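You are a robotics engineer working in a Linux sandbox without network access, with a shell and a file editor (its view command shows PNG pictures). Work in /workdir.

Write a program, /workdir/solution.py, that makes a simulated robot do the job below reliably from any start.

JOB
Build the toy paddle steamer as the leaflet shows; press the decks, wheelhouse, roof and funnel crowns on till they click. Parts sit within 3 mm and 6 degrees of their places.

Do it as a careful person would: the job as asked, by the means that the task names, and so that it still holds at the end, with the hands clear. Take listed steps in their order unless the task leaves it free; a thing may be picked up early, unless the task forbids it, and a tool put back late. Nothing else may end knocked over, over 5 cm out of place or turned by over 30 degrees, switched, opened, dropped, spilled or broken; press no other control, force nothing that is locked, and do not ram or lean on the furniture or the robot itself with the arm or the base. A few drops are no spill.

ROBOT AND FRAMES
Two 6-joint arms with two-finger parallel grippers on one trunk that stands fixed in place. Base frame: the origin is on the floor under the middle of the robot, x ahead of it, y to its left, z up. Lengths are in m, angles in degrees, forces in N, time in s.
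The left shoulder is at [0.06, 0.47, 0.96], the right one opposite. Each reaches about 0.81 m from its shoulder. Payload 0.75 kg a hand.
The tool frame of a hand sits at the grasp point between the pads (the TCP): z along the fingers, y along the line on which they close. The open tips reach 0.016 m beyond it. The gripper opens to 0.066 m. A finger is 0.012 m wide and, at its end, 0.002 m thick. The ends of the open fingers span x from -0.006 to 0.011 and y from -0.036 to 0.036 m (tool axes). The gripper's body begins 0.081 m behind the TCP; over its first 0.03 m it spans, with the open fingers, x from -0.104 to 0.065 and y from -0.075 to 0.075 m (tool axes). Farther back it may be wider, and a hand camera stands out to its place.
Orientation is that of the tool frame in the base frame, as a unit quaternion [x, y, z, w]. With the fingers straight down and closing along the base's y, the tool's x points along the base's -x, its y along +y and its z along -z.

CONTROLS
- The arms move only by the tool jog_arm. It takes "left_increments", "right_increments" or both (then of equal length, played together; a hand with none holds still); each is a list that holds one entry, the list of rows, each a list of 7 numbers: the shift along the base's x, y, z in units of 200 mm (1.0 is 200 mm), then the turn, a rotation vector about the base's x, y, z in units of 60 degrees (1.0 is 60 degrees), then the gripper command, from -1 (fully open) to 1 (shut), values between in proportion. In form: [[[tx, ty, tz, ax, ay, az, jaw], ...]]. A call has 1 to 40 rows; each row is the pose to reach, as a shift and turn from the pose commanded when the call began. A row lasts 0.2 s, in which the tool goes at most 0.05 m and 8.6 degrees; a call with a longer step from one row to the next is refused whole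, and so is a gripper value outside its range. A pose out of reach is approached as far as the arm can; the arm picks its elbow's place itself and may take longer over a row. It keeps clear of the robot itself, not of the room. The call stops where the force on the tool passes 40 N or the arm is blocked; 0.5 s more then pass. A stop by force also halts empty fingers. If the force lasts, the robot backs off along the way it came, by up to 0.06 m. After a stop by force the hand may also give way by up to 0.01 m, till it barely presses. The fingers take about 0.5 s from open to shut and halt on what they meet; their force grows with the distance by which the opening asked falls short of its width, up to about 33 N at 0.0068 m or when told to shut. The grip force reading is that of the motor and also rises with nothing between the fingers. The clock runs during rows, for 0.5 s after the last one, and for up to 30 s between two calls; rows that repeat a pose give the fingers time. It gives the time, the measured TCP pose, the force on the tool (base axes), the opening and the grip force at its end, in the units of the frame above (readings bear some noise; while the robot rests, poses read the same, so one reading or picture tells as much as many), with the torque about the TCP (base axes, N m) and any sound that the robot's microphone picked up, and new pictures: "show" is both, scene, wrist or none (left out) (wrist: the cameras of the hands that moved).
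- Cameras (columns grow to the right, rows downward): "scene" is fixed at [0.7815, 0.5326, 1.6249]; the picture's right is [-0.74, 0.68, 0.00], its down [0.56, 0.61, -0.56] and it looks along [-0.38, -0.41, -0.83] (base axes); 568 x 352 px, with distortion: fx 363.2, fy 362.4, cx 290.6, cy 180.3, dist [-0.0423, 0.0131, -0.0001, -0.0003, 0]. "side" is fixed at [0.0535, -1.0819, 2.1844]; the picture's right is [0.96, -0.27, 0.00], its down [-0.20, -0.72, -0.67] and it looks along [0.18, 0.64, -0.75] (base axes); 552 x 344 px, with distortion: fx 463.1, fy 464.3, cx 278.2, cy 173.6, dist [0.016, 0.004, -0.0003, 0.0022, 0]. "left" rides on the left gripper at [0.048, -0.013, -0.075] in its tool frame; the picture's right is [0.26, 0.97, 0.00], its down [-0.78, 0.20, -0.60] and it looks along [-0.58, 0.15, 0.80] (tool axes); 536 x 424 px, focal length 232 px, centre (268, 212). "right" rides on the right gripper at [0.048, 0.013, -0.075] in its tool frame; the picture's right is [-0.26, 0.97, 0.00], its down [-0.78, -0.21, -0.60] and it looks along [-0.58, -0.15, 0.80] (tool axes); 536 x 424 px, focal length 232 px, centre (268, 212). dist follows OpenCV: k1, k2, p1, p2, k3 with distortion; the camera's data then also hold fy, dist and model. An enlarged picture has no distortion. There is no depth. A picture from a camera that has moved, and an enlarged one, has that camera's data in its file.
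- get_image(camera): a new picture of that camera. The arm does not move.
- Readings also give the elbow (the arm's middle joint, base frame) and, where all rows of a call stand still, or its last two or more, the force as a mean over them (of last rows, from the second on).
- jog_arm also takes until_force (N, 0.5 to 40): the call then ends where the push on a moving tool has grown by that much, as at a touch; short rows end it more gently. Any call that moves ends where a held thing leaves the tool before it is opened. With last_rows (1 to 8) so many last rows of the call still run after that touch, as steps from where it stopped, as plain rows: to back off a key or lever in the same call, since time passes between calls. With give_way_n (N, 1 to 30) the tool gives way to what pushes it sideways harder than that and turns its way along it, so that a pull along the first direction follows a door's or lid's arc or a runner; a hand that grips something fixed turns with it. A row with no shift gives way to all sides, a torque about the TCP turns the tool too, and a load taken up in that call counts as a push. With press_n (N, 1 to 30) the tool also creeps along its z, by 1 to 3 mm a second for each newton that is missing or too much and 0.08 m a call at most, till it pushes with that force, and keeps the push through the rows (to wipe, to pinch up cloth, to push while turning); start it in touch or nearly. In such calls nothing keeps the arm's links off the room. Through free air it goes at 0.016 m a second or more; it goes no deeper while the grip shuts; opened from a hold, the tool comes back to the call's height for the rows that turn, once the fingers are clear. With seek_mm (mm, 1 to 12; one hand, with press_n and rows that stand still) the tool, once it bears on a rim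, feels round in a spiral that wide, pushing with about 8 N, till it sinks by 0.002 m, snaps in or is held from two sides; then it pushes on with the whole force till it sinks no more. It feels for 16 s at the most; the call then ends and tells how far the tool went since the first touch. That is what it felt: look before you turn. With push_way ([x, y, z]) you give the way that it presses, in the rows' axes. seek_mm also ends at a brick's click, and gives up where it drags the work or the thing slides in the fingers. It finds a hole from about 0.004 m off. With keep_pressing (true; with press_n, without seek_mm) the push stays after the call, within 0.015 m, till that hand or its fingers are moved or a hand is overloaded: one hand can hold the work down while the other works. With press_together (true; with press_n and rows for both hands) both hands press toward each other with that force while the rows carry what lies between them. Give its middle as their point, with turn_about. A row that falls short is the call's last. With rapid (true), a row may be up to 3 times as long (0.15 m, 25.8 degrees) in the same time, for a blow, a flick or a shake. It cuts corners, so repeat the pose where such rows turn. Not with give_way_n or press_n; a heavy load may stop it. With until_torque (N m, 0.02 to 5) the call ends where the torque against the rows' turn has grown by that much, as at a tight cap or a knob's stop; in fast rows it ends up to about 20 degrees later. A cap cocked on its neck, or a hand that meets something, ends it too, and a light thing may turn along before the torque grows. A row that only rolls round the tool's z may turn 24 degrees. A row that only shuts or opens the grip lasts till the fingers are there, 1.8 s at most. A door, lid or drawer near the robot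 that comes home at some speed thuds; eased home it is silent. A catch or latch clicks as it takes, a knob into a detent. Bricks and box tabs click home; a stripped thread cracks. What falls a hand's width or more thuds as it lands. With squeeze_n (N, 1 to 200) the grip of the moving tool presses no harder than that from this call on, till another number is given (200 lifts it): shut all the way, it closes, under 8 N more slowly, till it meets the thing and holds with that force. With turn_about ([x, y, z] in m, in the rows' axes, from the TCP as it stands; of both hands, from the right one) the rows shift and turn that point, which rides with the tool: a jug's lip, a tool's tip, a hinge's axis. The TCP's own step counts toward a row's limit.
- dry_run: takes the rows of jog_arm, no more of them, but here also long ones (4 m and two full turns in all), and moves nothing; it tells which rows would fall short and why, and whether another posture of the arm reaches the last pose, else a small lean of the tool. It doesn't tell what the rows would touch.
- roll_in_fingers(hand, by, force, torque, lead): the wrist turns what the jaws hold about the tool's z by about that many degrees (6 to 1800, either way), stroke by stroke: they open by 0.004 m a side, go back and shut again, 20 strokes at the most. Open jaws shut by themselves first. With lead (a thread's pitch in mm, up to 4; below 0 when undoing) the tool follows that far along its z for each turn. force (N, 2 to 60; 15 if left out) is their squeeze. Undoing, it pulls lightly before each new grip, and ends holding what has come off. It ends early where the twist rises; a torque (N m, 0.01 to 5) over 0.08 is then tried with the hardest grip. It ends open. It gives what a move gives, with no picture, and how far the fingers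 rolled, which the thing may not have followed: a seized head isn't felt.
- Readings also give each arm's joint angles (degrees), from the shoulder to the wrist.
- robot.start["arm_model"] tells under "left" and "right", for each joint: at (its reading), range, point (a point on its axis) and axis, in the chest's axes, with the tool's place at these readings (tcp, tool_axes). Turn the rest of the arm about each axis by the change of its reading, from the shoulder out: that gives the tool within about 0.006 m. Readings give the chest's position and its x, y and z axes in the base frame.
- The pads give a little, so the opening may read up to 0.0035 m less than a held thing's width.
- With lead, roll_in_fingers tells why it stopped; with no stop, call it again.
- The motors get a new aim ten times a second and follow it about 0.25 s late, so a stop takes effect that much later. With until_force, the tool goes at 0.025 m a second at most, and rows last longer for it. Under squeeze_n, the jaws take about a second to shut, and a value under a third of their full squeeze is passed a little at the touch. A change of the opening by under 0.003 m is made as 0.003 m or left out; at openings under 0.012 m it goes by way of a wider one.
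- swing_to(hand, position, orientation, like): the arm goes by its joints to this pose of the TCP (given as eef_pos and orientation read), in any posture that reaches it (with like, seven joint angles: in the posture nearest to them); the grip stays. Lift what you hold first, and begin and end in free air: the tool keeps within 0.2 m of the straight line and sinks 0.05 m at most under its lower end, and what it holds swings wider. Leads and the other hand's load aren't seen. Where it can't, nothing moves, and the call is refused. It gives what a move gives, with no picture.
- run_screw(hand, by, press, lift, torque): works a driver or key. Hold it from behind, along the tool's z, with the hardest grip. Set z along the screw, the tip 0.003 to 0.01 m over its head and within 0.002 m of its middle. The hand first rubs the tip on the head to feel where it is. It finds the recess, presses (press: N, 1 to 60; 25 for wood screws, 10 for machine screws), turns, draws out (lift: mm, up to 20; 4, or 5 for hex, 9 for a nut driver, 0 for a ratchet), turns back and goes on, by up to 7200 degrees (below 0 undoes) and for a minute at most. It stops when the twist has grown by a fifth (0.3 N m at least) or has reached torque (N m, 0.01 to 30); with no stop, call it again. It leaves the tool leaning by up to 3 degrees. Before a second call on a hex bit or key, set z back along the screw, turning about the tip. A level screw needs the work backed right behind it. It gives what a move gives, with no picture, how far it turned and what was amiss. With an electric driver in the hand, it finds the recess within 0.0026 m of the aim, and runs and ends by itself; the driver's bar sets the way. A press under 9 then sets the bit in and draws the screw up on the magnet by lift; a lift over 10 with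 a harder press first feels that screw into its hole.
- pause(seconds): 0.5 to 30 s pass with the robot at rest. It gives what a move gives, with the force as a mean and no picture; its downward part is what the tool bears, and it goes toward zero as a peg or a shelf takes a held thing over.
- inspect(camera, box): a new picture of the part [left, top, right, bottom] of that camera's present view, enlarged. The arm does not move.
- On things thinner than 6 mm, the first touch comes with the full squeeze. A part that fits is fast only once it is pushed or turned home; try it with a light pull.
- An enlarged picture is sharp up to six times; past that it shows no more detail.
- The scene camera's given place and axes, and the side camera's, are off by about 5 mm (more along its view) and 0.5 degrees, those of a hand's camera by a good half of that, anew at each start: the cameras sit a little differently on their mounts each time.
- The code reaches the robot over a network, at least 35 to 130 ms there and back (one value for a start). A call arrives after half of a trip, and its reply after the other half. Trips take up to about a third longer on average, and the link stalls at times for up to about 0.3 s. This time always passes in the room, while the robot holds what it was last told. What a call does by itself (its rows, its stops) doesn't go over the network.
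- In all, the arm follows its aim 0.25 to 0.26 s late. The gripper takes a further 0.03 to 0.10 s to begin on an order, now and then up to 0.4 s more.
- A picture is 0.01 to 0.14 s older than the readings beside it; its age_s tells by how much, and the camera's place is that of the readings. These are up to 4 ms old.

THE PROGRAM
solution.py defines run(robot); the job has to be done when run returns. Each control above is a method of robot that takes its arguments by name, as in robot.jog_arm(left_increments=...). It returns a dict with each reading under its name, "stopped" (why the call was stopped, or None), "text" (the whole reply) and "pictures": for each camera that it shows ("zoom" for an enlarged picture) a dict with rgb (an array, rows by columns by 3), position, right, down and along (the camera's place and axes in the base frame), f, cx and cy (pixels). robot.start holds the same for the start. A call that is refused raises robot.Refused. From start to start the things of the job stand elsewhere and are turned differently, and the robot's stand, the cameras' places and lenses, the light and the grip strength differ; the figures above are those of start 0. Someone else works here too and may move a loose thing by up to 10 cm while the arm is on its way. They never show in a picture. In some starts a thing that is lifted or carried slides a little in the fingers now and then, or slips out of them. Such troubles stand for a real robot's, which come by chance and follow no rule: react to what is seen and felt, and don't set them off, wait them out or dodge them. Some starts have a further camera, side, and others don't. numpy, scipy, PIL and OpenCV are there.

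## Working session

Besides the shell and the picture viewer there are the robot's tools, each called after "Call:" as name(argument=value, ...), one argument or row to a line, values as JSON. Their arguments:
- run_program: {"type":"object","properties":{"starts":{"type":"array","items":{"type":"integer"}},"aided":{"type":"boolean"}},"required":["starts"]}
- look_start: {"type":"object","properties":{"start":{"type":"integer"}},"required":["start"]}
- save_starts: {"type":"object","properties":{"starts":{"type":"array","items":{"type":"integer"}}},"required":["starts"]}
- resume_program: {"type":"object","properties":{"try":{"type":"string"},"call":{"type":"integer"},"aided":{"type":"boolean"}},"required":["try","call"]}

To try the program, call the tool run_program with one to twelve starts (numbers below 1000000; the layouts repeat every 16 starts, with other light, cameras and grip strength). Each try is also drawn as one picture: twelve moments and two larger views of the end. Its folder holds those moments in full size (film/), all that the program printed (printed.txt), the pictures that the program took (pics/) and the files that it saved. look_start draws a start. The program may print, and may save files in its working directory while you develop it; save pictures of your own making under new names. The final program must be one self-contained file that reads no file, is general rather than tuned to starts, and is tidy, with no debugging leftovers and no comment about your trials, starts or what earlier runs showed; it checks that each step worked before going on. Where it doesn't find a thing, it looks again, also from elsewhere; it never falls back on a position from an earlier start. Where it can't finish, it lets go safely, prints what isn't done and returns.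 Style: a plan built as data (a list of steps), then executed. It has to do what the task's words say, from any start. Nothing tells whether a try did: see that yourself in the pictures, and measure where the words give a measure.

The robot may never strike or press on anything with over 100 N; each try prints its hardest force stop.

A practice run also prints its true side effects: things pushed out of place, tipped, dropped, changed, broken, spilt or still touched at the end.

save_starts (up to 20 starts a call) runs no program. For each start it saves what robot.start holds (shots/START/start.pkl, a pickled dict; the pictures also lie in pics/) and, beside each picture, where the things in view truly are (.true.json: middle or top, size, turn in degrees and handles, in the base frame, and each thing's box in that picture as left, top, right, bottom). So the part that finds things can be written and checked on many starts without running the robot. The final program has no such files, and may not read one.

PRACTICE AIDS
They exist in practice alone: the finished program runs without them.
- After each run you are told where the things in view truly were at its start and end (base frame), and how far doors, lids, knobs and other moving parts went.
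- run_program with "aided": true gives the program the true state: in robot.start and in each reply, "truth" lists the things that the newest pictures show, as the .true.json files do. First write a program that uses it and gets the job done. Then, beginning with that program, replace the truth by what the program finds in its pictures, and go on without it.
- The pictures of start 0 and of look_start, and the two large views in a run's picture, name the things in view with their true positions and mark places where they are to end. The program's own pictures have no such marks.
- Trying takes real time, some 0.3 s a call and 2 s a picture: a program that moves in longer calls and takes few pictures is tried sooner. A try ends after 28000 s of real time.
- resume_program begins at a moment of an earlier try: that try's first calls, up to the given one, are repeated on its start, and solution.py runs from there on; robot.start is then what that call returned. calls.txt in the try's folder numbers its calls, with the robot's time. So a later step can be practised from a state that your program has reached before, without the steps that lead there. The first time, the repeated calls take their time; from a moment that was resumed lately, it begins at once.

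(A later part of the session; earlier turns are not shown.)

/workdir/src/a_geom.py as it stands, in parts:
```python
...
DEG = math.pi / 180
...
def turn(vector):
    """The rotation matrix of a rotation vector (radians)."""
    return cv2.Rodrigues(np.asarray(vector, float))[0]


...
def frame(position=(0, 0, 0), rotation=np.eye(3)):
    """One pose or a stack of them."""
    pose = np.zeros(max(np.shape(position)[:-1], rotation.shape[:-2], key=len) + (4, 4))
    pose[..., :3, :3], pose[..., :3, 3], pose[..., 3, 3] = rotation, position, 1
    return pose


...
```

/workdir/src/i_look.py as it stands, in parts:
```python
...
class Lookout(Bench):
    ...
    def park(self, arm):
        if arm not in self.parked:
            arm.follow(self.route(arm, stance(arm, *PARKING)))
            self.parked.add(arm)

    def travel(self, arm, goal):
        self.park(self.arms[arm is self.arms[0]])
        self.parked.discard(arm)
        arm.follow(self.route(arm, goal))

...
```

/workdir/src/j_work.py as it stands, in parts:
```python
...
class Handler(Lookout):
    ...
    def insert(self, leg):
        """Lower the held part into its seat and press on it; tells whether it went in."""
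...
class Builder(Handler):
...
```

Call:
run_program(
  starts=[205,206,207,208,209],
)

```text
start 205: the program ran to its end; ended at 996 s after 870 calls; force stops 0; side effects: none; picture: runs/068_start205/film.png
truly, at the start (base frame, m): boat hull middle [0.501, -0.041, 0.769], turned -95.0 degrees; ballast bar middle [0.349, 0.065, 0.752], turned 177.0 degrees; clockwork motor middle [0.38, -0.008, 0.755], turned -86.0 degrees; paddle wheel middle [0.321, -0.075, 0.769], turned -96.0 degrees; deck pillar middle [0.326, 0.33, 0.765], turned 174.0 degrees; deck pillar middle [0.335, 0.255, 0.765], turned -107.0 degrees; deck pillar middle [0.459, 0.17, 0.765], turned 22.0 degrees; deck pillar middle [0.396, 0.385, 0.765], turned 109.0 degrees; boat funnel middle [0.324, -0.246, 0.767], turned 170.0 degrees; boat funnel middle [0.326, -0.021, 0.767], turned 121.0 degrees; boat saloon middle [0.488, 0.255, 0.758], turned -90.0 degrees; boat mast middle [0.421, 0.298, 0.796], turned -96.0 degrees; boat flag middle [0.3, 0.199, 0.754], turned -106.0 degrees; life ring middle [0.408, 0.168, 0.774], turned -96.0 degrees; main deck middle [0.56, 0.244, 0.753], turned -93.0 degrees; funnel crown middle [0.3, -0.34, 0.751], turned -56.0 degrees
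truly, at the end (base frame, m): boat hull middle [0.379, 0.002, 0.769], turned 41.0 degrees; ballast bar middle [0.403, 0.024, 0.756], turned -139.0 degrees; clockwork motor middle [0.337, -0.034, 0.759], turned -140.0 degrees; paddle wheel middle [0.285, -0.078, 0.772], turned -139.0 degrees; deck pillar middle [0.404, 0.049, 0.794], turned -137.0 degrees; deck pillar middle [0.429, 0.02, 0.794], turned 78.0 degrees; deck pillar middle [0.314, -0.028, 0.794], turned -62.0 degrees; deck pillar middle [0.339, -0.057, 0.794], turned -88.0 degrees; boat funnel middle [0.369, -0.006, 0.836], turned 73.0 degrees; boat funnel middle [0.343, -0.028, 0.836], turned -78.0 degrees; boat saloon middle [0.372, -0.004, 0.794], turned 41.0 degrees; boat mast middle [0.449, 0.062, 0.814], turned 124.0 degrees; boat flag middle [0.44, 0.054, 0.852], turned 41.0 degrees; life ring middle [0.469, 0.079, 0.785], turned -91.0 degrees; main deck middle [0.375, -0.001, 0.782], turned 41.0 degrees; funnel crown middle [0.369, -0.006, 0.858], turned -165.0 degrees
All 19 parts are fitted.
6 of 6 joints have clicked home.

start 206: the program ran to its end; ended at 987 s after 945 calls; force stops 0; side effects: none; picture: runs/068_start206/film.png
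truly, at the start (base frame, m): boat hull middle [0.557, -0.167, 0.769], turned 76.0 degrees; ballast bar middle [0.431, -0.21, 0.752], turned 13.0 degrees; clockwork motor middle [0.52, 0.051, 0.755], turned -132.0 degrees; paddle wheel middle [0.392, -0.06, 0.768], turned -99.0 degrees; deck pillar middle [0.354, 0.348, 0.765], turned -90.0 degrees; deck pillar middle [0.434, 0.325, 0.765], turned -137.0 degrees; deck pillar middle [0.474, 0.35, 0.765], turned 89.0 degrees; deck pillar middle [0.376, 0.115, 0.765], turned 4.0 degrees; boat funnel middle [0.491, -0.393, 0.767], turned 72.0 degrees; boat funnel middle [0.338, -0.248, 0.767], turned -46.0 degrees; boat saloon middle [0.379, 0.045, 0.758], turned -146.0 degrees; boat mast middle [0.427, 0.296, 0.796], turned -95.0 degrees; boat flag middle [0.581, 0.286, 0.771], turned -36.0 degrees; life ring middle [0.415, 0.166, 0.774], turned -95.0 degrees; main deck middle [0.583, 0.259, 0.753], turned -94.0 degrees; funnel crown middle [0.353, -0.129, 0.751], turned 123.0 degrees
truly, at the end (base frame, m): boat hull middle [0.402, -0.026, 0.769], turned 139.0 degrees; ballast bar middle [0.378, -0.005, 0.756], turned -41.0 degrees; clockwork motor middle [0.444, -0.062, 0.759], turned 139.0 degrees; paddle wheel middle [0.496, -0.105, 0.772], turned 139.0 degrees; deck pillar middle [0.353, -0.008, 0.794], turned 101.0 degrees; deck pillar middle [0.378, 0.021, 0.794], turned -67.0 degrees; deck pillar middle [0.466, -0.056, 0.794], turned 150.0 degrees; boat funnel middle [0.438, -0.057, 0.836], turned 29.0 degrees; boat funnel middle [0.412, -0.034, 0.836], turned 150.0 degrees; boat saloon middle [0.41, -0.032, 0.794], turned 139.0 degrees; boat mast middle [0.333, 0.035, 0.814], turned 125.0 degrees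; boat flag middle [0.343, 0.026, 0.852], turned 139.0 degrees; life ring middle [0.313, 0.052, 0.785], turned 44.0 degrees; main deck middle [0.406, -0.029, 0.781], turned 139.0 degrees; funnel crown middle [0.412, -0.034, 0.858], turned -102.0 degrees; funnel crown middle [0.438, -0.057, 0.858], turned 61.0 degrees
All 19 parts are fitted.
6 of 6 joints have clicked home.

start 207: the program ran to its end; ended at 838 s after 777 calls; force stops 0; side effects: none; picture: runs/068_start207/film.png
truly, at the start (base frame, m): boat hull middle [0.505, 0.067, 0.758], turned -88.0 degrees; ballast bar middle [0.386, 0.119, 0.741], turned -171.0 degrees; clockwork motor middle [0.327, 0.181, 0.744], turned 86.0 degrees; paddle wheel middle [0.375, 0.043, 0.758], turned -78.0 degrees; deck pillar middle [0.307, 0.312, 0.754], turned 122.0 degrees; deck pillar middle [0.291, 0.259, 0.754], turned 32.0 degrees; deck pillar middle [0.414, 0.217, 0.754], turned -79.0 degrees; deck pillar middle [0.442, 0.089, 0.754], turned -42.0 degrees; boat funnel middle [0.586, -0.017, 0.756], turned -22.0 degrees; boat funnel middle [0.443, -0.167, 0.756], turned -176.0 degrees; boat saloon middle [0.469, 0.414, 0.747], turned -103.0 degrees; boat mast middle [0.398, 0.4, 0.785], turned -88.0 degrees; boat flag middle [0.478, 0.304, 0.743], turned 174.0 degrees; life ring middle [0.403, 0.27, 0.763], turned -88.0 degrees; main deck middle [0.547, 0.335, 0.743], turned 92.0 degrees; funnel crown middle [0.421, -0.211, 0.741], turned -60.0 degrees
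truly, at the end (base frame, m): boat hull middle [0.38, 0.002, 0.758], turned 140.0 degrees; ballast bar middle [0.355, 0.022, 0.745], turned -40.0 degrees; clockwork motor middle [0.423, -0.034, 0.749], turned -40.0 degrees; paddle wheel middle [0.475, -0.077, 0.762], turned 140.0 degrees; deck pillar middle [0.33, 0.019, 0.784], turned -124.0 degrees; deck pillar middle [0.445, -0.027, 0.784], turned 149.0 degrees; deck pillar middle [0.42, -0.057, 0.784], turned 174.0 degrees; deck pillar middle [0.354, 0.048, 0.784], turned -52.0 degrees; boat funnel middle [0.389, -0.007, 0.826], turned -49.0 degrees; boat funnel middle [0.416, -0.028, 0.826], turned -165.0 degrees; boat saloon middle [0.387, -0.005, 0.783], turned -40.0 degrees; boat mast middle [0.309, 0.061, 0.803], turned -24.0 degrees; boat flag middle [0.319, 0.053, 0.841], turned 141.0 degrees; life ring middle [0.289, 0.077, 0.774], turned 55.0 degrees; main deck middle [0.383, -0.001, 0.771], turned 140.0 degrees; funnel crown middle [0.389, -0.007, 0.847], turned -84.0 degrees
All 19 parts are fitted.
6 of 6 joints have clicked home.

start 208: the program ran to its end; ended at 1007 s after 915 calls; force stops 0; side effects: none; picture: runs/068_start208/film.png
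truly, at the start (base frame, m): boat hull middle [0.538, 0.08, 0.757], turned -77.0 degrees; ballast bar middle [0.361, 0.073, 0.74], turned -16.0 degrees; clockwork motor middle [0.51, -0.158, 0.743], turned -48.0 degrees; paddle wheel middle [0.44, -0.033, 0.757], turned -90.0 degrees; deck pillar middle [0.345, 0.429, 0.753], turned 120.0 degrees; deck pillar middle [0.462, 0.254, 0.753], turned 57.0 degrees; deck pillar middle [0.443, 0.111, 0.753], turned -154.0 degrees; deck pillar middle [0.598, 0.236, 0.753], turned 9.0 degrees; boat funnel middle [0.627, -0.248, 0.755], turned 98.0 degrees; boat funnel middle [0.681, -0.279, 0.755], turned 62.0 degrees; boat saloon middle [0.414, 0.438, 0.746], turned 103.0 degrees; boat mast middle [0.362, 0.385, 0.784], turned -76.0 degrees; boat flag middle [0.265, 0.329, 0.742], turned 170.0 degrees; life ring middle [0.393, 0.259, 0.762], turned -76.0 degrees; main deck middle [0.498, 0.397, 0.742], turned -77.0 degrees; funnel crown middle [0.574, -0.352, 0.74], turned -2.0 degrees
truly, at the end (base frame, m): boat hull middle [0.433, 0.014, 0.757], turned 79.0 degrees; ballast bar middle [0.439, 0.045, 0.744], turned -101.0 degrees; clockwork motor middle [0.422, -0.041, 0.747], turned 79.0 degrees; paddle wheel middle [0.41, -0.108, 0.761], turned -101.0 degrees; deck pillar middle [0.424, 0.066, 0.782], turned 142.0 degrees; deck pillar middle [0.438, -0.058, 0.782], turned 95.0 degrees; deck pillar middle [0.401, -0.05, 0.782], turned 131.0 degrees; deck pillar middle [0.461, 0.058, 0.782], turned -61.0 degrees; boat funnel middle [0.424, -0.033, 0.825], turned 133.0 degrees; boat funnel middle [0.43, 0.001, 0.825], turned 111.0 degrees; boat saloon middle [0.431, 0.004, 0.782], turned 79.0 degrees; boat mast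 middle [0.451, 0.104, 0.802], turned 30.0 degrees; boat flag middle [0.448, 0.091, 0.84], turned 79.0 degrees; life ring middle [0.456, 0.13, 0.773], turned 11.0 degrees; main deck middle [0.432, 0.009, 0.77], turned 79.0 degrees; funnel crown middle [0.43, 0.001, 0.846], turned 80.0 degrees
All 19 parts are fitted.
6 of 6 joints have clicked home.

start 209: the program ran to its end; ended at 990 s after 870 calls; force stops 0; side effects: none; picture: runs/068_start209/film.png
truly, at the start (base frame, m): boat hull middle [0.476, -0.125, 0.766], turned -100.0 degrees; ballast bar middle [0.374, -0.05, 0.749], turned -48.0 degrees; clockwork motor middle [0.318, 0.03, 0.752], turned 87.0 degrees; paddle wheel middle [0.369, -0.126, 0.765], turned -79.0 degrees; deck pillar middle [0.351, -0.051, 0.762], turned -43.0 degrees; deck pillar middle [0.356, 0.303, 0.762], turned -118.0 degrees; deck pillar middle [0.536, 0.265, 0.762], turned -122.0 degrees; deck pillar middle [0.371, 0.054, 0.762], turned -163.0 degrees; boat funnel middle [0.552, -0.094, 0.764], turned -173.0 degrees; boat funnel middle [0.324, -0.476, 0.764], turned 19.0 degrees; boat saloon middle [0.505, 0.191, 0.754], turned -104.0 degrees; boat mast middle [0.442, 0.245, 0.793], turned -100.0 degrees; boat flag middle [0.611, 0.2, 0.759], turned 121.0 degrees; life ring middle [0.421, 0.116, 0.771], turned -100.0 degrees; main deck middle [0.567, 0.148, 0.75], turned -100.0 degrees; funnel crown middle [0.221, -0.465, 0.748], turned -136.0 degrees
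truly, at the end (base frame, m): boat hull middle [0.415, -0.065, 0.766], turned -103.0 degrees; ballast bar middle [0.408, -0.097, 0.753], turned 78.0 degrees; clockwork motor middle [0.427, -0.01, 0.756], turned 78.0 degrees; paddle wheel middle [0.443, 0.055, 0.769], turned -103.0 degrees; deck pillar middle [0.448, -0.002, 0.791], turned -22.0 degrees; deck pillar middle [0.412, 0.007, 0.791], turned -47.0 degrees; deck pillar middle [0.386, -0.109, 0.791], turned -125.0 degrees; deck pillar middle [0.423, -0.117, 0.791], turned -144.0 degrees; boat funnel middle [0.418, -0.052, 0.833], turned -112.0 degrees; boat funnel middle [0.425, -0.02, 0.833], turned -163.0 degrees; boat saloon middle [0.418, -0.055, 0.79], turned 77.0 degrees; boat mast middle [0.395, -0.155, 0.811], turned 154.0 degrees; boat flag middle [0.398, -0.142, 0.849], turned -103.0 degrees; life ring middle [0.389, -0.18, 0.782], turned 112.0 degrees; main deck middle [0.416, -0.06, 0.778], turned -103.0 degrees; funnel crown middle [0.418, -0.052, 0.855], turned 130.0 degrees
All 19 parts are fitted.
6 of 6 joints have clicked home.
```

```bash
cd /workdir; ls v | head -80 | tr '\n' ' '
```

```text
## ctx 6
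Servo noise (0.1-0.15 deg per joint per call, ~0.7 mm) is inherent in all modes; fixed play + gain filter. Force reading z<2.5 in free descent. mon.sh logs memory to v/mon.txt. Dev starts 32..47.
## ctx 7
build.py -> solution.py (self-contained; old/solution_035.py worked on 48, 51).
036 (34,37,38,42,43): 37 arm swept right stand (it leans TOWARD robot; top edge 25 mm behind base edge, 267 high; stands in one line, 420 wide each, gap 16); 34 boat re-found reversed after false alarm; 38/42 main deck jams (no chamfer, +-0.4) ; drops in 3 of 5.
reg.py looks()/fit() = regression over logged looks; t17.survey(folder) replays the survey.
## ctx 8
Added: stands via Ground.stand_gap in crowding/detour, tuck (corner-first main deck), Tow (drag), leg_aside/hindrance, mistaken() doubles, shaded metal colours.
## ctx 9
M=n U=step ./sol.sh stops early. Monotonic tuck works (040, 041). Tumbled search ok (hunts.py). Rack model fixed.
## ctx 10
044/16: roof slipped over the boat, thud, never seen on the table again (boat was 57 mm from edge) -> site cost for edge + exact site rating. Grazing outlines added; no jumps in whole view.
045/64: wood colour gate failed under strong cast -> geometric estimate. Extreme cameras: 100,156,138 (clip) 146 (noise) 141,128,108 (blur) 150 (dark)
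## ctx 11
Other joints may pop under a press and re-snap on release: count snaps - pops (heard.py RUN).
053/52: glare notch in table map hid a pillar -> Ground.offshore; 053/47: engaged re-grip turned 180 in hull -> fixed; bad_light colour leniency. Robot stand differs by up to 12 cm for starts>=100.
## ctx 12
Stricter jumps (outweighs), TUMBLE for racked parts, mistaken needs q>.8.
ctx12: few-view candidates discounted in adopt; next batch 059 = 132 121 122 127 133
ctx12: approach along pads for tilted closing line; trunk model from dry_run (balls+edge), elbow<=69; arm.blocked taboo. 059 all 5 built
A.npy a.png b.png c.png col0.pkl col1.pkl d0.txt d1.txt d2.txt dry0.png dry1.png dry10.png dry11.png dry12.png dry13.png dry14.png dry15.png dry2.png dry3.png dry4.png dry5.png dry6.png dry7.png dry8.png dry9.png first.pkl hf.pkl lay0.pkl lay1.pkl lay10.pkl lay11.pkl lay12.pkl lay13.pkl lay14.pkl lay15.pkl lay2.pkl lay3.pkl lay4.pkl lay5.pkl lay6.pkl lay7.pkl lay8.pkl lay9.pkl mon.txt poses.pkl probe.pkl q.pkl q_after.txt q_before.txt sol_try.py st.py sv.pkl t52.pkl 
```

```bash
cd /workdir && sed -n 1,119p src/c_parts.py
```

```text
from b_solids import *


# ---------------------------------------------------------------- the kit (millimetres)

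def pocket(size_x, size_y, x):
    mouth = Loft([[(x + i * (size_x / 2 + cut), j * (size_y / 2 + cut), z)
                   for i, j in ((1, 1), (-1, 1), (-1, -1), (1, -1))] for cut, z in ((0, 10.5), (1.5, 12.01))])
    return Solid('red', block(size_x + 6, size_y + 6, 4, 12, x), [block(size_x, size_y, 4, 10.51, x), mouth])


def outrigger(near, far):
    cuts = ([(-127.5, 33), (-120.5, 33), (-117.5, 36.01), (-130.5, 36.01)],
            [(-127.5, 24.5), (-120.5, 24.5), (-120.5, 33.01), (-127.5, 33.01)])
    return Solid('red', block(46, far - near, 16, 36, -117, (near + far) / 2),
                 [plate(cut, near - 0.01, far + 0.01) for cut in cuts])


def hull_shape():
    rim = np.array(mirrored([(-94, 34.6), (-92.8, 35.8), (69.4, 35.9), (77.4, 35.1), (87.3, 32.5), (97.2, 29.7),
                             (107.1, 26), (115.1, 21.3), (123, 15), (133.9, 5.4), (135.9, 1.6)]))
    inward = unit(np.roll(rim, -1, 0) - rim)[:, ::-1] * (1, -1)
    before = np.roll(inward, 1, 0)
    inward = (inward + before) / (1 + np.sum(inward * before, 1))[:, None]
    body = Loft([[(x, y, z) for x, y in rim + cut * inward] for cut, z in ((1, 0), (0, 1), (0, 35.15), (0.85, 36))])
    recess = prism(mirrored([(-89.1, 29.4), (67.8, 29.4), (80.1, 17.2)]), 28, 36.01)
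    return Shape(Solid('red', body, [recess, block(154.8, 52, 4, 28.01, -8.3), peg(4.6, 22, 36.01, 93)]),
                 Solid('red', peg(4.5, 36, 48, 119, bevel=1)), pocket(44.8, 22.8, -56), pocket(56.8, 18.8, 32),
                 outrigger(26.6, 34.6), outrigger(-34.6, -26.6))


def pillar_holes(x, top):
    return [body for i in (-59, 59) for y in (-19, 19) for body in
            bore(3.7, 1, top, x + i, y, 1.2) + [Lathe([(4.9, -0.01), (3.7, 1)], x + i, y)]]


def ring_shape():
    around = np.radians([-90, -50, -15, 15, 50, 90])
    return Shape(Solid('striped', Lathe(list(zip(9.3 + 3.8 * np.cos(around), 4 + 4 * np.sin(around)))),
                       [Lathe([(9.3, -0.01), (6.3, 1.3)]), peg(5.5, 1.29, 6.71), Lathe([(6.3, 6.7), (9.3, 8.01)])]))


def wheel_shape():
    blade = np.array(mirrored([(25, 1.3), (-25, 1.3)]))
    return Shape(Solid('steel', peg(2.9, -35, 35)),
                 Solid('orange', peg(18.7, -24.7, -21.6)), Solid('orange', peg(18.7, 21.6, 24.7)),
                 *[Solid('orange', prism(blade @ turn(Z * k * 45 * DEG)[:2, :2], -24, 24)) for k in range(4)])


def rack_shape():
    holes = [body for k in range(4) for body in bore(3.7, 10, 18, 45 * k, -44, 1.2)] + [peg(4.7, 4, 18.01)]
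    return Shape(Solid('beech', block(180, 84, 0, 18, 70, -22), holes),
                 Solid('beech', peg(2.5, 18, 31.6, 75)), Solid('beech', peg(3, 18, 29.6, 130)))


METALS = ('steel', 'grey')
SHAPES = dict(
    hull=hull_shape(), rack=rack_shape(), ring=ring_shape(), wheel=wheel_shape(),
    motor=Shape(Solid('grey', block(44, 22, 0, 20)),
                *[Solid('brass', peg(r, 20, 20.5, x), exact=False) for x, r in ((0, 9), (12.7, 4), (-12.7, 4))]),
    ballast=Shape(Solid('steel', block(56, 18, 0, 14))),
    main=Shape(Solid('cream', prism(mirrored([(-84, 29), (72, 29), (84, 17)]), 0, 8), pillar_holes(-5, 8)),
               Solid('white', block(69.4, 33.4, 8, 17.4, -5, bevel=1.5))),
    saloon=Shape(Solid('blue', block(76, 40, 0, 26), [block(70, 34, -0.01, 26.01)])),
    pillar=Shape(Solid('pale', peg(6.1, 7.3, 32.7)), Solid('pale', peg(3.5, 32.7, 40, bevel=1.1)),
                 Solid('pale', Lathe([(2.4, 0), (3.5, 1.1), (3.5, 7.3)]))),
    upper=Shape(Solid('white', block(138, 56, 0, 7, bevel=0.7), pillar_holes(0, 7)),
                Solid('white', block(21.4, 31.4, 7, 13, 35, bevel=1.5)),
                Solid('white', peg(5, 7, 20, -37, bevel=1)), Solid('white', peg(5, 7, 20, -3, bevel=1))),
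    funnel=Shape(Solid('yellow', peg(9.45, 0, 26.5), [peg(5.15, -0.01, 26.51)]),
                 Solid('red', peg(9.65, 26.5, 32), [peg(9.45, 26.49, 32.01)]),
                 Solid('yellow', peg(9.45, 26.5, 44), bore(5.15, 26.5, 44, sink=0.9))),
    house=Shape(Solid('teal', block(28, 38, 0, 24), [block(22, 32, -0.01, 24.01)])),
    crown=Shape(Solid('black', peg(13, 0, 12.7), bore(5.4, 7, 12.7, sink=2.4) + [peg(9.8, -0.01, 7)])),
    roof=Shape(Solid('red', block(34, 44, 6.1, 9.7, bevel=0.5)), Solid('red', block(21.4, 31.4, 0, 6.1)),
               Solid('yellow', peg(6.1, 9.7, 20, bevel=2))),
    mast=Shape(Solid('brown', peg(6, 14, 76)), Solid('brown', peg(3, 76, 94, bevel=0.9)),
               Solid('brown', peg(4.2, 0, 14))),
    flag=Shape(Solid('green', peg(6.4, 0, 18), bore(3.2, 0, 18)),
               Solid('green', plate([(-5.9, 1.3), (-31.8, 9), (-5.9, 16.7)], -1.2, 1.2))),
)


def pinches(width, heading, heights, places=((0, 0, 0),), cost=0, shy=0):
    """Ways to pinch a part at these heights, the best first, and at these (x, y, cost).

    The heading is that of the closing line: None for any, 'up' for along the part's upright.
    Where there is no room for the whole pads, they stay `shy` millimetres short of the place.
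    """
    return [((x, y, z), heading, width, shy, cost + extra + 0.6 * rank)
            for rank, z in enumerate(heights) for x, y, extra in places]


class Kind:
    """A sort of part.

    `symmetry` turns about its upright look alike, and so does a `reversible` one upside down.
    It rests with its direction `up` upward, at first `lifts` above the table.
    """

    def __init__(self, name, shape, colour, pinches=(), symmetry=1, reversible=False, up=(0, 0, 1), lifts=(0,)):
        self.name, self.shape, self.colour = name, SHAPES.get(shape, shape), colour
        self.pinches, self.symmetry, self.up, self.lifts = pinches, symmetry, up, lifts
        self.palette = list(dict.fromkeys(['table', colour] + [solid.colour for solid in self.shape.solids]))
        self.palette += ['dusk'] * any(metal in self.palette for metal in METALS)
        overs = [at(), frame(2 * Z * self.shape.middle[2], turn(X * math.pi))][:1 + reversible]
        self.turns = np.array([over @ at(yaw=360 * k / symmetry) for over in overs for k in range(symmetry)])

    def rests(self):
        """Every direction of the part that can point up while it lies on the table."""
        planes, ups = ConvexHull(self.shape.corners - self.shape.corners.mean(0)).equations, [self.up]
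        for plane in planes[np.argsort(-planes[:, 3])]:
            balanced = (planes[:, :3] @ (-plane[3] * plane[:3]) + planes[:, 3]).max() < 1e-6
            lowest = planes[planes[:, :3] @ plane[:3] > 0.95, 3].max() < plane[3] + 0.01 * MM
            if balanced and lowest and (self.turns[:, :3, :3] @ -plane[:3] @ np.transpose(ups)).max() < 0.75:
                ups.append(tuple(-plane[:3]))
        return tuple(ups)
```

```bash
cd /workdir && ls runs | head -20 | tr '\n' ' '; ls runs/001*/pics runs/002*/pics runs/003*/pics | head -70 | tr '\n' ' '; cat mont.py
```

```text
008_start7 016_start0 016_start1 016_start2 016_start3 016_start4 016_start5 016_start6 016_start7 017_start10 017_start11 017_start12 017_start13 017_start14 017_start15 017_start8 017_start9 031_start23 031_start24 032_start24 import sys,cv2,numpy as np
def mont(ims,cols,out,scale=1,labels=None):
    ims=[cv2.imread(i) if isinstance(i,str) else i for i in ims]
    if scale!=1: ims=[cv2.resize(i,None,fx=scale,fy=scale,interpolation=cv2.INTER_AREA if scale<1 else cv2.INTER_CUBIC) for i in ims]
    h=max(i.shape[0] for i in ims);w=max(i.shape[1] for i in ims)
    rows=(len(ims)+cols-1)//cols
    M=np.zeros((rows*h,cols*w,3),np.uint8)
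    for k,i in enumerate(ims):
        if i.ndim==2: i=cv2.cvtColor(i,cv2.COLOR_GRAY2BGR)
        M[k//cols*h:k//cols*h+i.shape[0],k%cols*w:k%cols*w+i.shape[1]]=i
        if labels: cv2.putText(M,str(labels[k]),(k%cols*w+3,k//cols*h+14),0,0.5,(0,255,255),1,cv2.LINE_AA)
    cv2.imwrite(out,M)
if __name__=='__main__':
    mont(sys.argv[4:],int(sys.argv[2]),sys.argv[1],float(sys.argv[3]),[a.split('/')[-1][:-4] for a in sys.argv[4:]])ls: cannot access 'runs/001*/pics': No such file or directory
ls: cannot access 'runs/002*/pics': No such file or directory
ls: cannot access 'runs/003*/pics': No such file or directory
```

```bash
cd /workdir && ls runs/068_start205/pics | sed -n 55,100p | tr '\n' ' '; ls runs/068_start205/pics | tail -12 | tr '\n' ' '
```

```text
038_zoom.json 038_zoom.png 041_left.json 041_left.png 042_zoom.json 042_zoom.png 043_zoom.json 043_zoom.png 045_left.json 045_left.png 046_zoom.json 046_zoom.png 048_zoom.json 048_zoom.png 050_left.json 050_left.png 051_zoom.json 051_zoom.png 052_zoom.json 052_zoom.png 055_left.json 055_left.png 056_zoom.json 056_zoom.png 057_zoom.json 057_zoom.png 059_left.json 059_left.png 060_zoom.json 060_zoom.png 061_zoom.json 061_zoom.png 065_right.json 065_right.png 066_zoom.json 066_zoom.png 067_zoom.json 067_zoom.png 069_right.json 069_right.png 070_zoom.json 070_zoom.png 071_zoom.json 071_zoom.png 073_right.json 073_right.png 911_zoom.json 911_zoom.png 913_zoom.json 913_zoom.png 915_zoom.json 915_zoom.png 917_zoom.json 917_zoom.png 919_zoom.json 919_zoom.png 922_zoom.json 922_zoom.png 
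```

```bash
cd /workdir && P=runs/068_start205/pics; python mont.py v/a.png 3 0.8 $P/051_zoom.png $P/052_zoom.png $P/056_zoom.png $P/057_zoom.png $P/066_zoom.png $P/067_zoom.png; python -c "
import cv2; print(cv2.imread('v/a.png').shape)"
```

```text
(678, 1287, 3)
```

View /workdir/v/a.png

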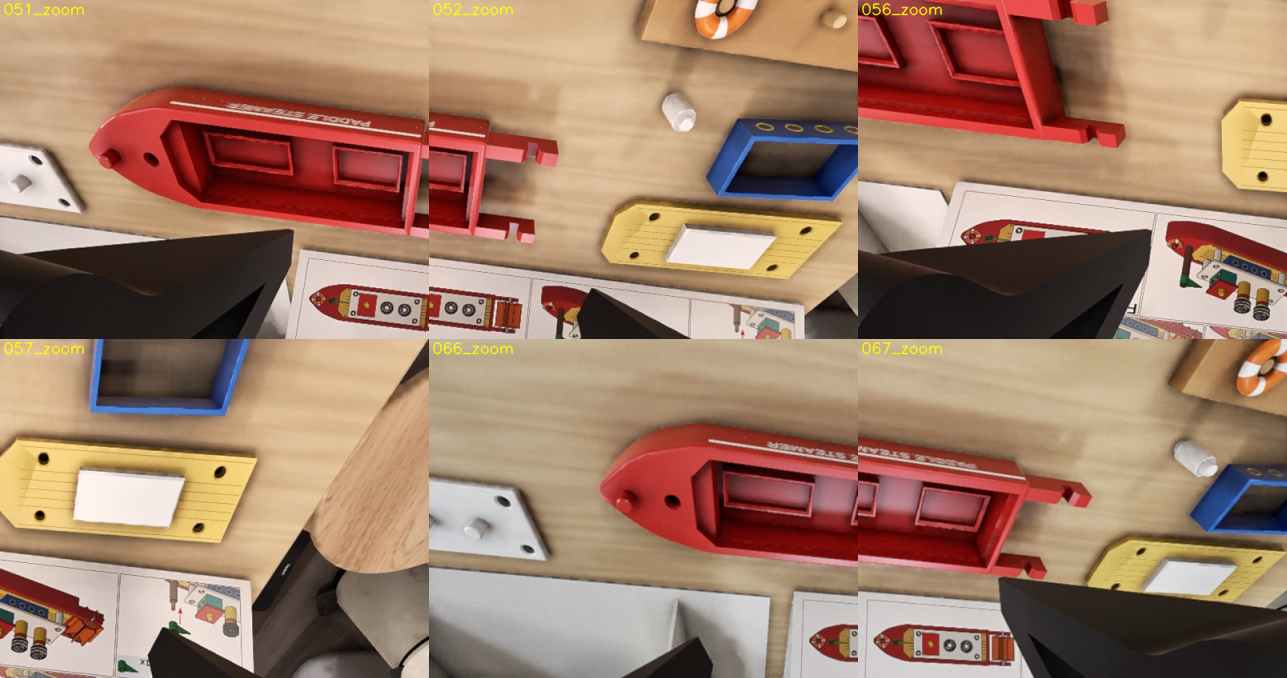

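```bash
cd /workdir && cat > solution.py <<'E'
import sys; sys.path.insert(0,'/workdir/src')
from j_work import *
def run(robot):
    b=Builder(robot)
    arm=b.arms[0]
    b.park(b.arms[1])
    for y,z in ((0.2,0.95),):
        pose=frame((0.43,y,z),turn(Y*(180-85)*DEG))
        b.travel(arm,pose)
        robot.get_image(camera='left')
        for x0 in (130,220,310):
            for y0 in (20,100,180):
                robot.inspect(camera='left',box=[x0,y0,x0+110,y0+90])
E
```

```text
(no output)
```

Call:
run_program(
  starts=[13],
  aided=true,
)

```text
start 13: the program ran to its end; ended at 8 s after 12 calls; force stops 0; side effects: none; picture: runs/069_start13/film.png
truly, at the start (base frame, m): boat hull middle [0.501, -0.041, 0.757], turned -95.0 degrees; ballast bar middle [0.349, 0.065, 0.74], turned 177.0 degrees; clockwork motor middle [0.38, -0.008, 0.743], turned -86.0 degrees; paddle wheel middle [0.321, -0.075, 0.757], turned -96.0 degrees; deck pillar middle [0.326, 0.33, 0.753], turned 174.0 degrees; deck pillar middle [0.335, 0.255, 0.753], turned -107.0 degrees; deck pillar middle [0.459, 0.17, 0.753], turned 22.0 degrees; deck pillar middle [0.396, 0.385, 0.753], turned 109.0 degrees; boat funnel middle [0.324, -0.246, 0.755], turned 170.0 degrees; boat funnel middle [0.326, -0.021, 0.755], turned 121.0 degrees; boat saloon middle [0.488, 0.255, 0.746], turned -90.0 degrees; boat mast middle [0.421, 0.298, 0.784], turned -96.0 degrees; boat flag middle [0.3, 0.199, 0.742], turned -106.0 degrees; life ring middle [0.408, 0.168, 0.762], turned -96.0 degrees; main deck middle [0.56, 0.244, 0.742], turned -93.0 degrees; funnel crown middle [0.3, -0.34, 0.74], turned -56.0 degrees
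truly, at the end (base frame, m): boat hull middle [0.501, -0.041, 0.757], turned -95.0 degrees; ballast bar middle [0.349, 0.065, 0.74], turned 177.0 degrees; clockwork motor middle [0.38, -0.008, 0.743], turned -86.0 degrees; paddle wheel middle [0.321, -0.075, 0.757], turned -96.0 degrees; deck pillar middle [0.326, 0.33, 0.753], turned 174.0 degrees; deck pillar middle [0.335, 0.255, 0.753], turned -107.0 degrees; deck pillar middle [0.459, 0.17, 0.753], turned 22.0 degrees; deck pillar middle [0.396, 0.385, 0.753], turned 109.0 degrees; boat funnel middle [0.324, -0.246, 0.755], turned 170.0 degrees; boat funnel middle [0.326, -0.021, 0.755], turned 121.0 degrees; boat saloon middle [0.488, 0.255, 0.746], turned -90.0 degrees; boat mast middle [0.421, 0.298, 0.784], turned -96.0 degrees; boat flag middle [0.3, 0.199, 0.742], turned -106.0 degrees; life ring middle [0.408, 0.168, 0.762], turned -96.0 degrees; main deck middle [0.56, 0.244, 0.742], turned -93.0 degrees; funnel crown middle [0.3, -0.34, 0.74], turned -56.0 degrees
```

```bash
cd /workdir && cp old/solution_067.py solution.py; P=runs/069_start13/pics; ls $P | grep png | tr '\n' ' '; python mont.py v/a.png 4 0.6 $(ls $P/*.png | tail -10)
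```

```text
000_left.png 000_right.png 000_scene.png 000_side.png 004_left.png 005_zoom.png 006_zoom.png 007_zoom.png 008_zoom.png 009_zoom.png 010_zoom.png 011_zoom.png 012_zoom.png 013_zoom.png 
```

View /workdir/v/a.png

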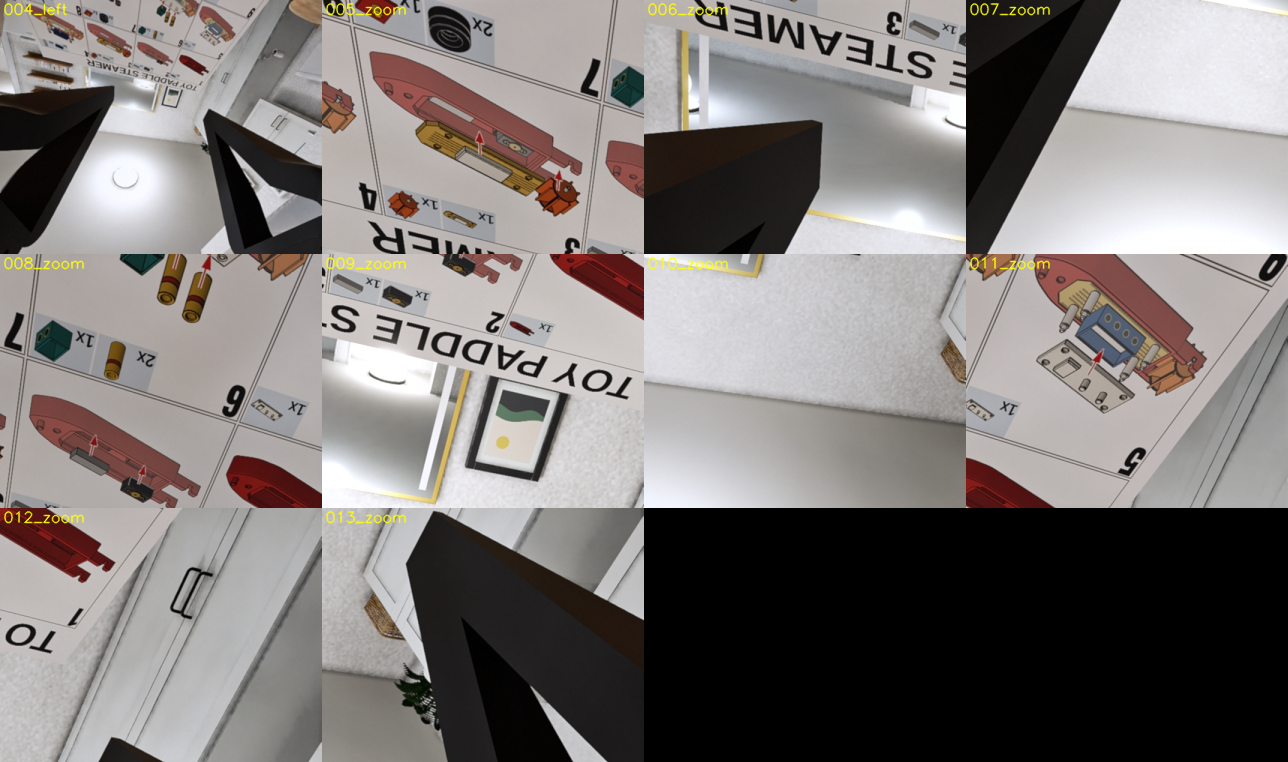

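```bash
cd /workdir && cat > solution.py <<'E'
import sys; sys.path.insert(0,'/workdir/src')
from j_work import *
def run(robot):
    b=Builder(robot)
    arm=b.arms[0]
    b.park(b.arms[1])
    pose=frame((0.45,0.2,0.93),turn(Y*(180-62)*DEG))
    b.travel(arm,pose)
    w=robot.get_image(camera='left')['pictures']['left']
    S=4; M=cv2.resize(w['rgb'],None,fx=S,fy=S)
    for x0 in (67,201,335):
        for y0 in (0,106):
            z=robot.inspect(camera='left',box=[x0,y0,x0+134,y0+106])['pictures']['zoom']
            R=np.array([z['right'],z['down'],z['along']]); Rw=np.array([w['right'],w['down'],w['along']])
            Kz=np.array([[z['f'],0,z['cx']],[0,z['f'],z['cy']],[0,0,1]]); Kw=np.array([[w['f']*S,0,w['cx']*S],[0,w['f']*S,w['cy']*S],[0,0,1]])
            H=Kw@Rw@R.T@np.linalg.inv(Kz)
            im=cv2.warpPerspective(z['rgb'],H,M.shape[1::-1]); m=cv2.warpPerspective(np.ones(z['rgb'].shape[:2]),H,M.shape[1::-1])>.99
            M[m]=im[m]
    cv2.imwrite('leaf.png',M[:900,::,::-1][::-1,::-1])
E
```

```text
(no output)
```

Call:
run_program(
  starts=[13],
  aided=true,
)

```text
start 13: the program ran to its end; ended at 7 s after 9 calls; force stops 0; side effects: none; picture: runs/070_start13/film.png
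truly, at the start (base frame, m): boat hull middle [0.501, -0.041, 0.757], turned -95.0 degrees; ballast bar middle [0.349, 0.065, 0.74], turned 177.0 degrees; clockwork motor middle [0.38, -0.008, 0.743], turned -86.0 degrees; paddle wheel middle [0.321, -0.075, 0.757], turned -96.0 degrees; deck pillar middle [0.326, 0.33, 0.753], turned 174.0 degrees; deck pillar middle [0.335, 0.255, 0.753], turned -107.0 degrees; deck pillar middle [0.459, 0.17, 0.753], turned 22.0 degrees; deck pillar middle [0.396, 0.385, 0.753], turned 109.0 degrees; boat funnel middle [0.324, -0.246, 0.755], turned 170.0 degrees; boat funnel middle [0.326, -0.021, 0.755], turned 121.0 degrees; boat saloon middle [0.488, 0.255, 0.746], turned -90.0 degrees; boat mast middle [0.421, 0.298, 0.784], turned -96.0 degrees; boat flag middle [0.3, 0.199, 0.742], turned -106.0 degrees; life ring middle [0.408, 0.168, 0.762], turned -96.0 degrees; main deck middle [0.56, 0.244, 0.742], turned -93.0 degrees; funnel crown middle [0.3, -0.34, 0.74], turned -56.0 degrees
truly, at the end (base frame, m): boat hull middle [0.501, -0.041, 0.757], turned -95.0 degrees; ballast bar middle [0.349, 0.065, 0.74], turned 177.0 degrees; clockwork motor middle [0.38, -0.008, 0.743], turned -86.0 degrees; paddle wheel middle [0.321, -0.075, 0.757], turned -96.0 degrees; deck pillar middle [0.326, 0.33, 0.753], turned 174.0 degrees; deck pillar middle [0.335, 0.255, 0.753], turned -107.0 degrees; deck pillar middle [0.459, 0.17, 0.753], turned 22.0 degrees; deck pillar middle [0.396, 0.385, 0.753], turned 109.0 degrees; boat funnel middle [0.324, -0.246, 0.755], turned 170.0 degrees; boat funnel middle [0.326, -0.021, 0.755], turned 121.0 degrees; boat saloon middle [0.488, 0.255, 0.746], turned -90.0 degrees; boat mast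 middle [0.421, 0.298, 0.784], turned -96.0 degrees; boat flag middle [0.3, 0.199, 0.742], turned -106.0 degrees; life ring middle [0.408, 0.168, 0.762], turned -96.0 degrees; main deck middle [0.56, 0.244, 0.742], turned -93.0 degrees; funnel crown middle [0.3, -0.34, 0.74], turned -56.0 degrees
```

```bash
cd /workdir && cp old/solution_067.py solution.py; cp runs/070_start13/leaf.png v/a.png
```

```text
(no output)
```

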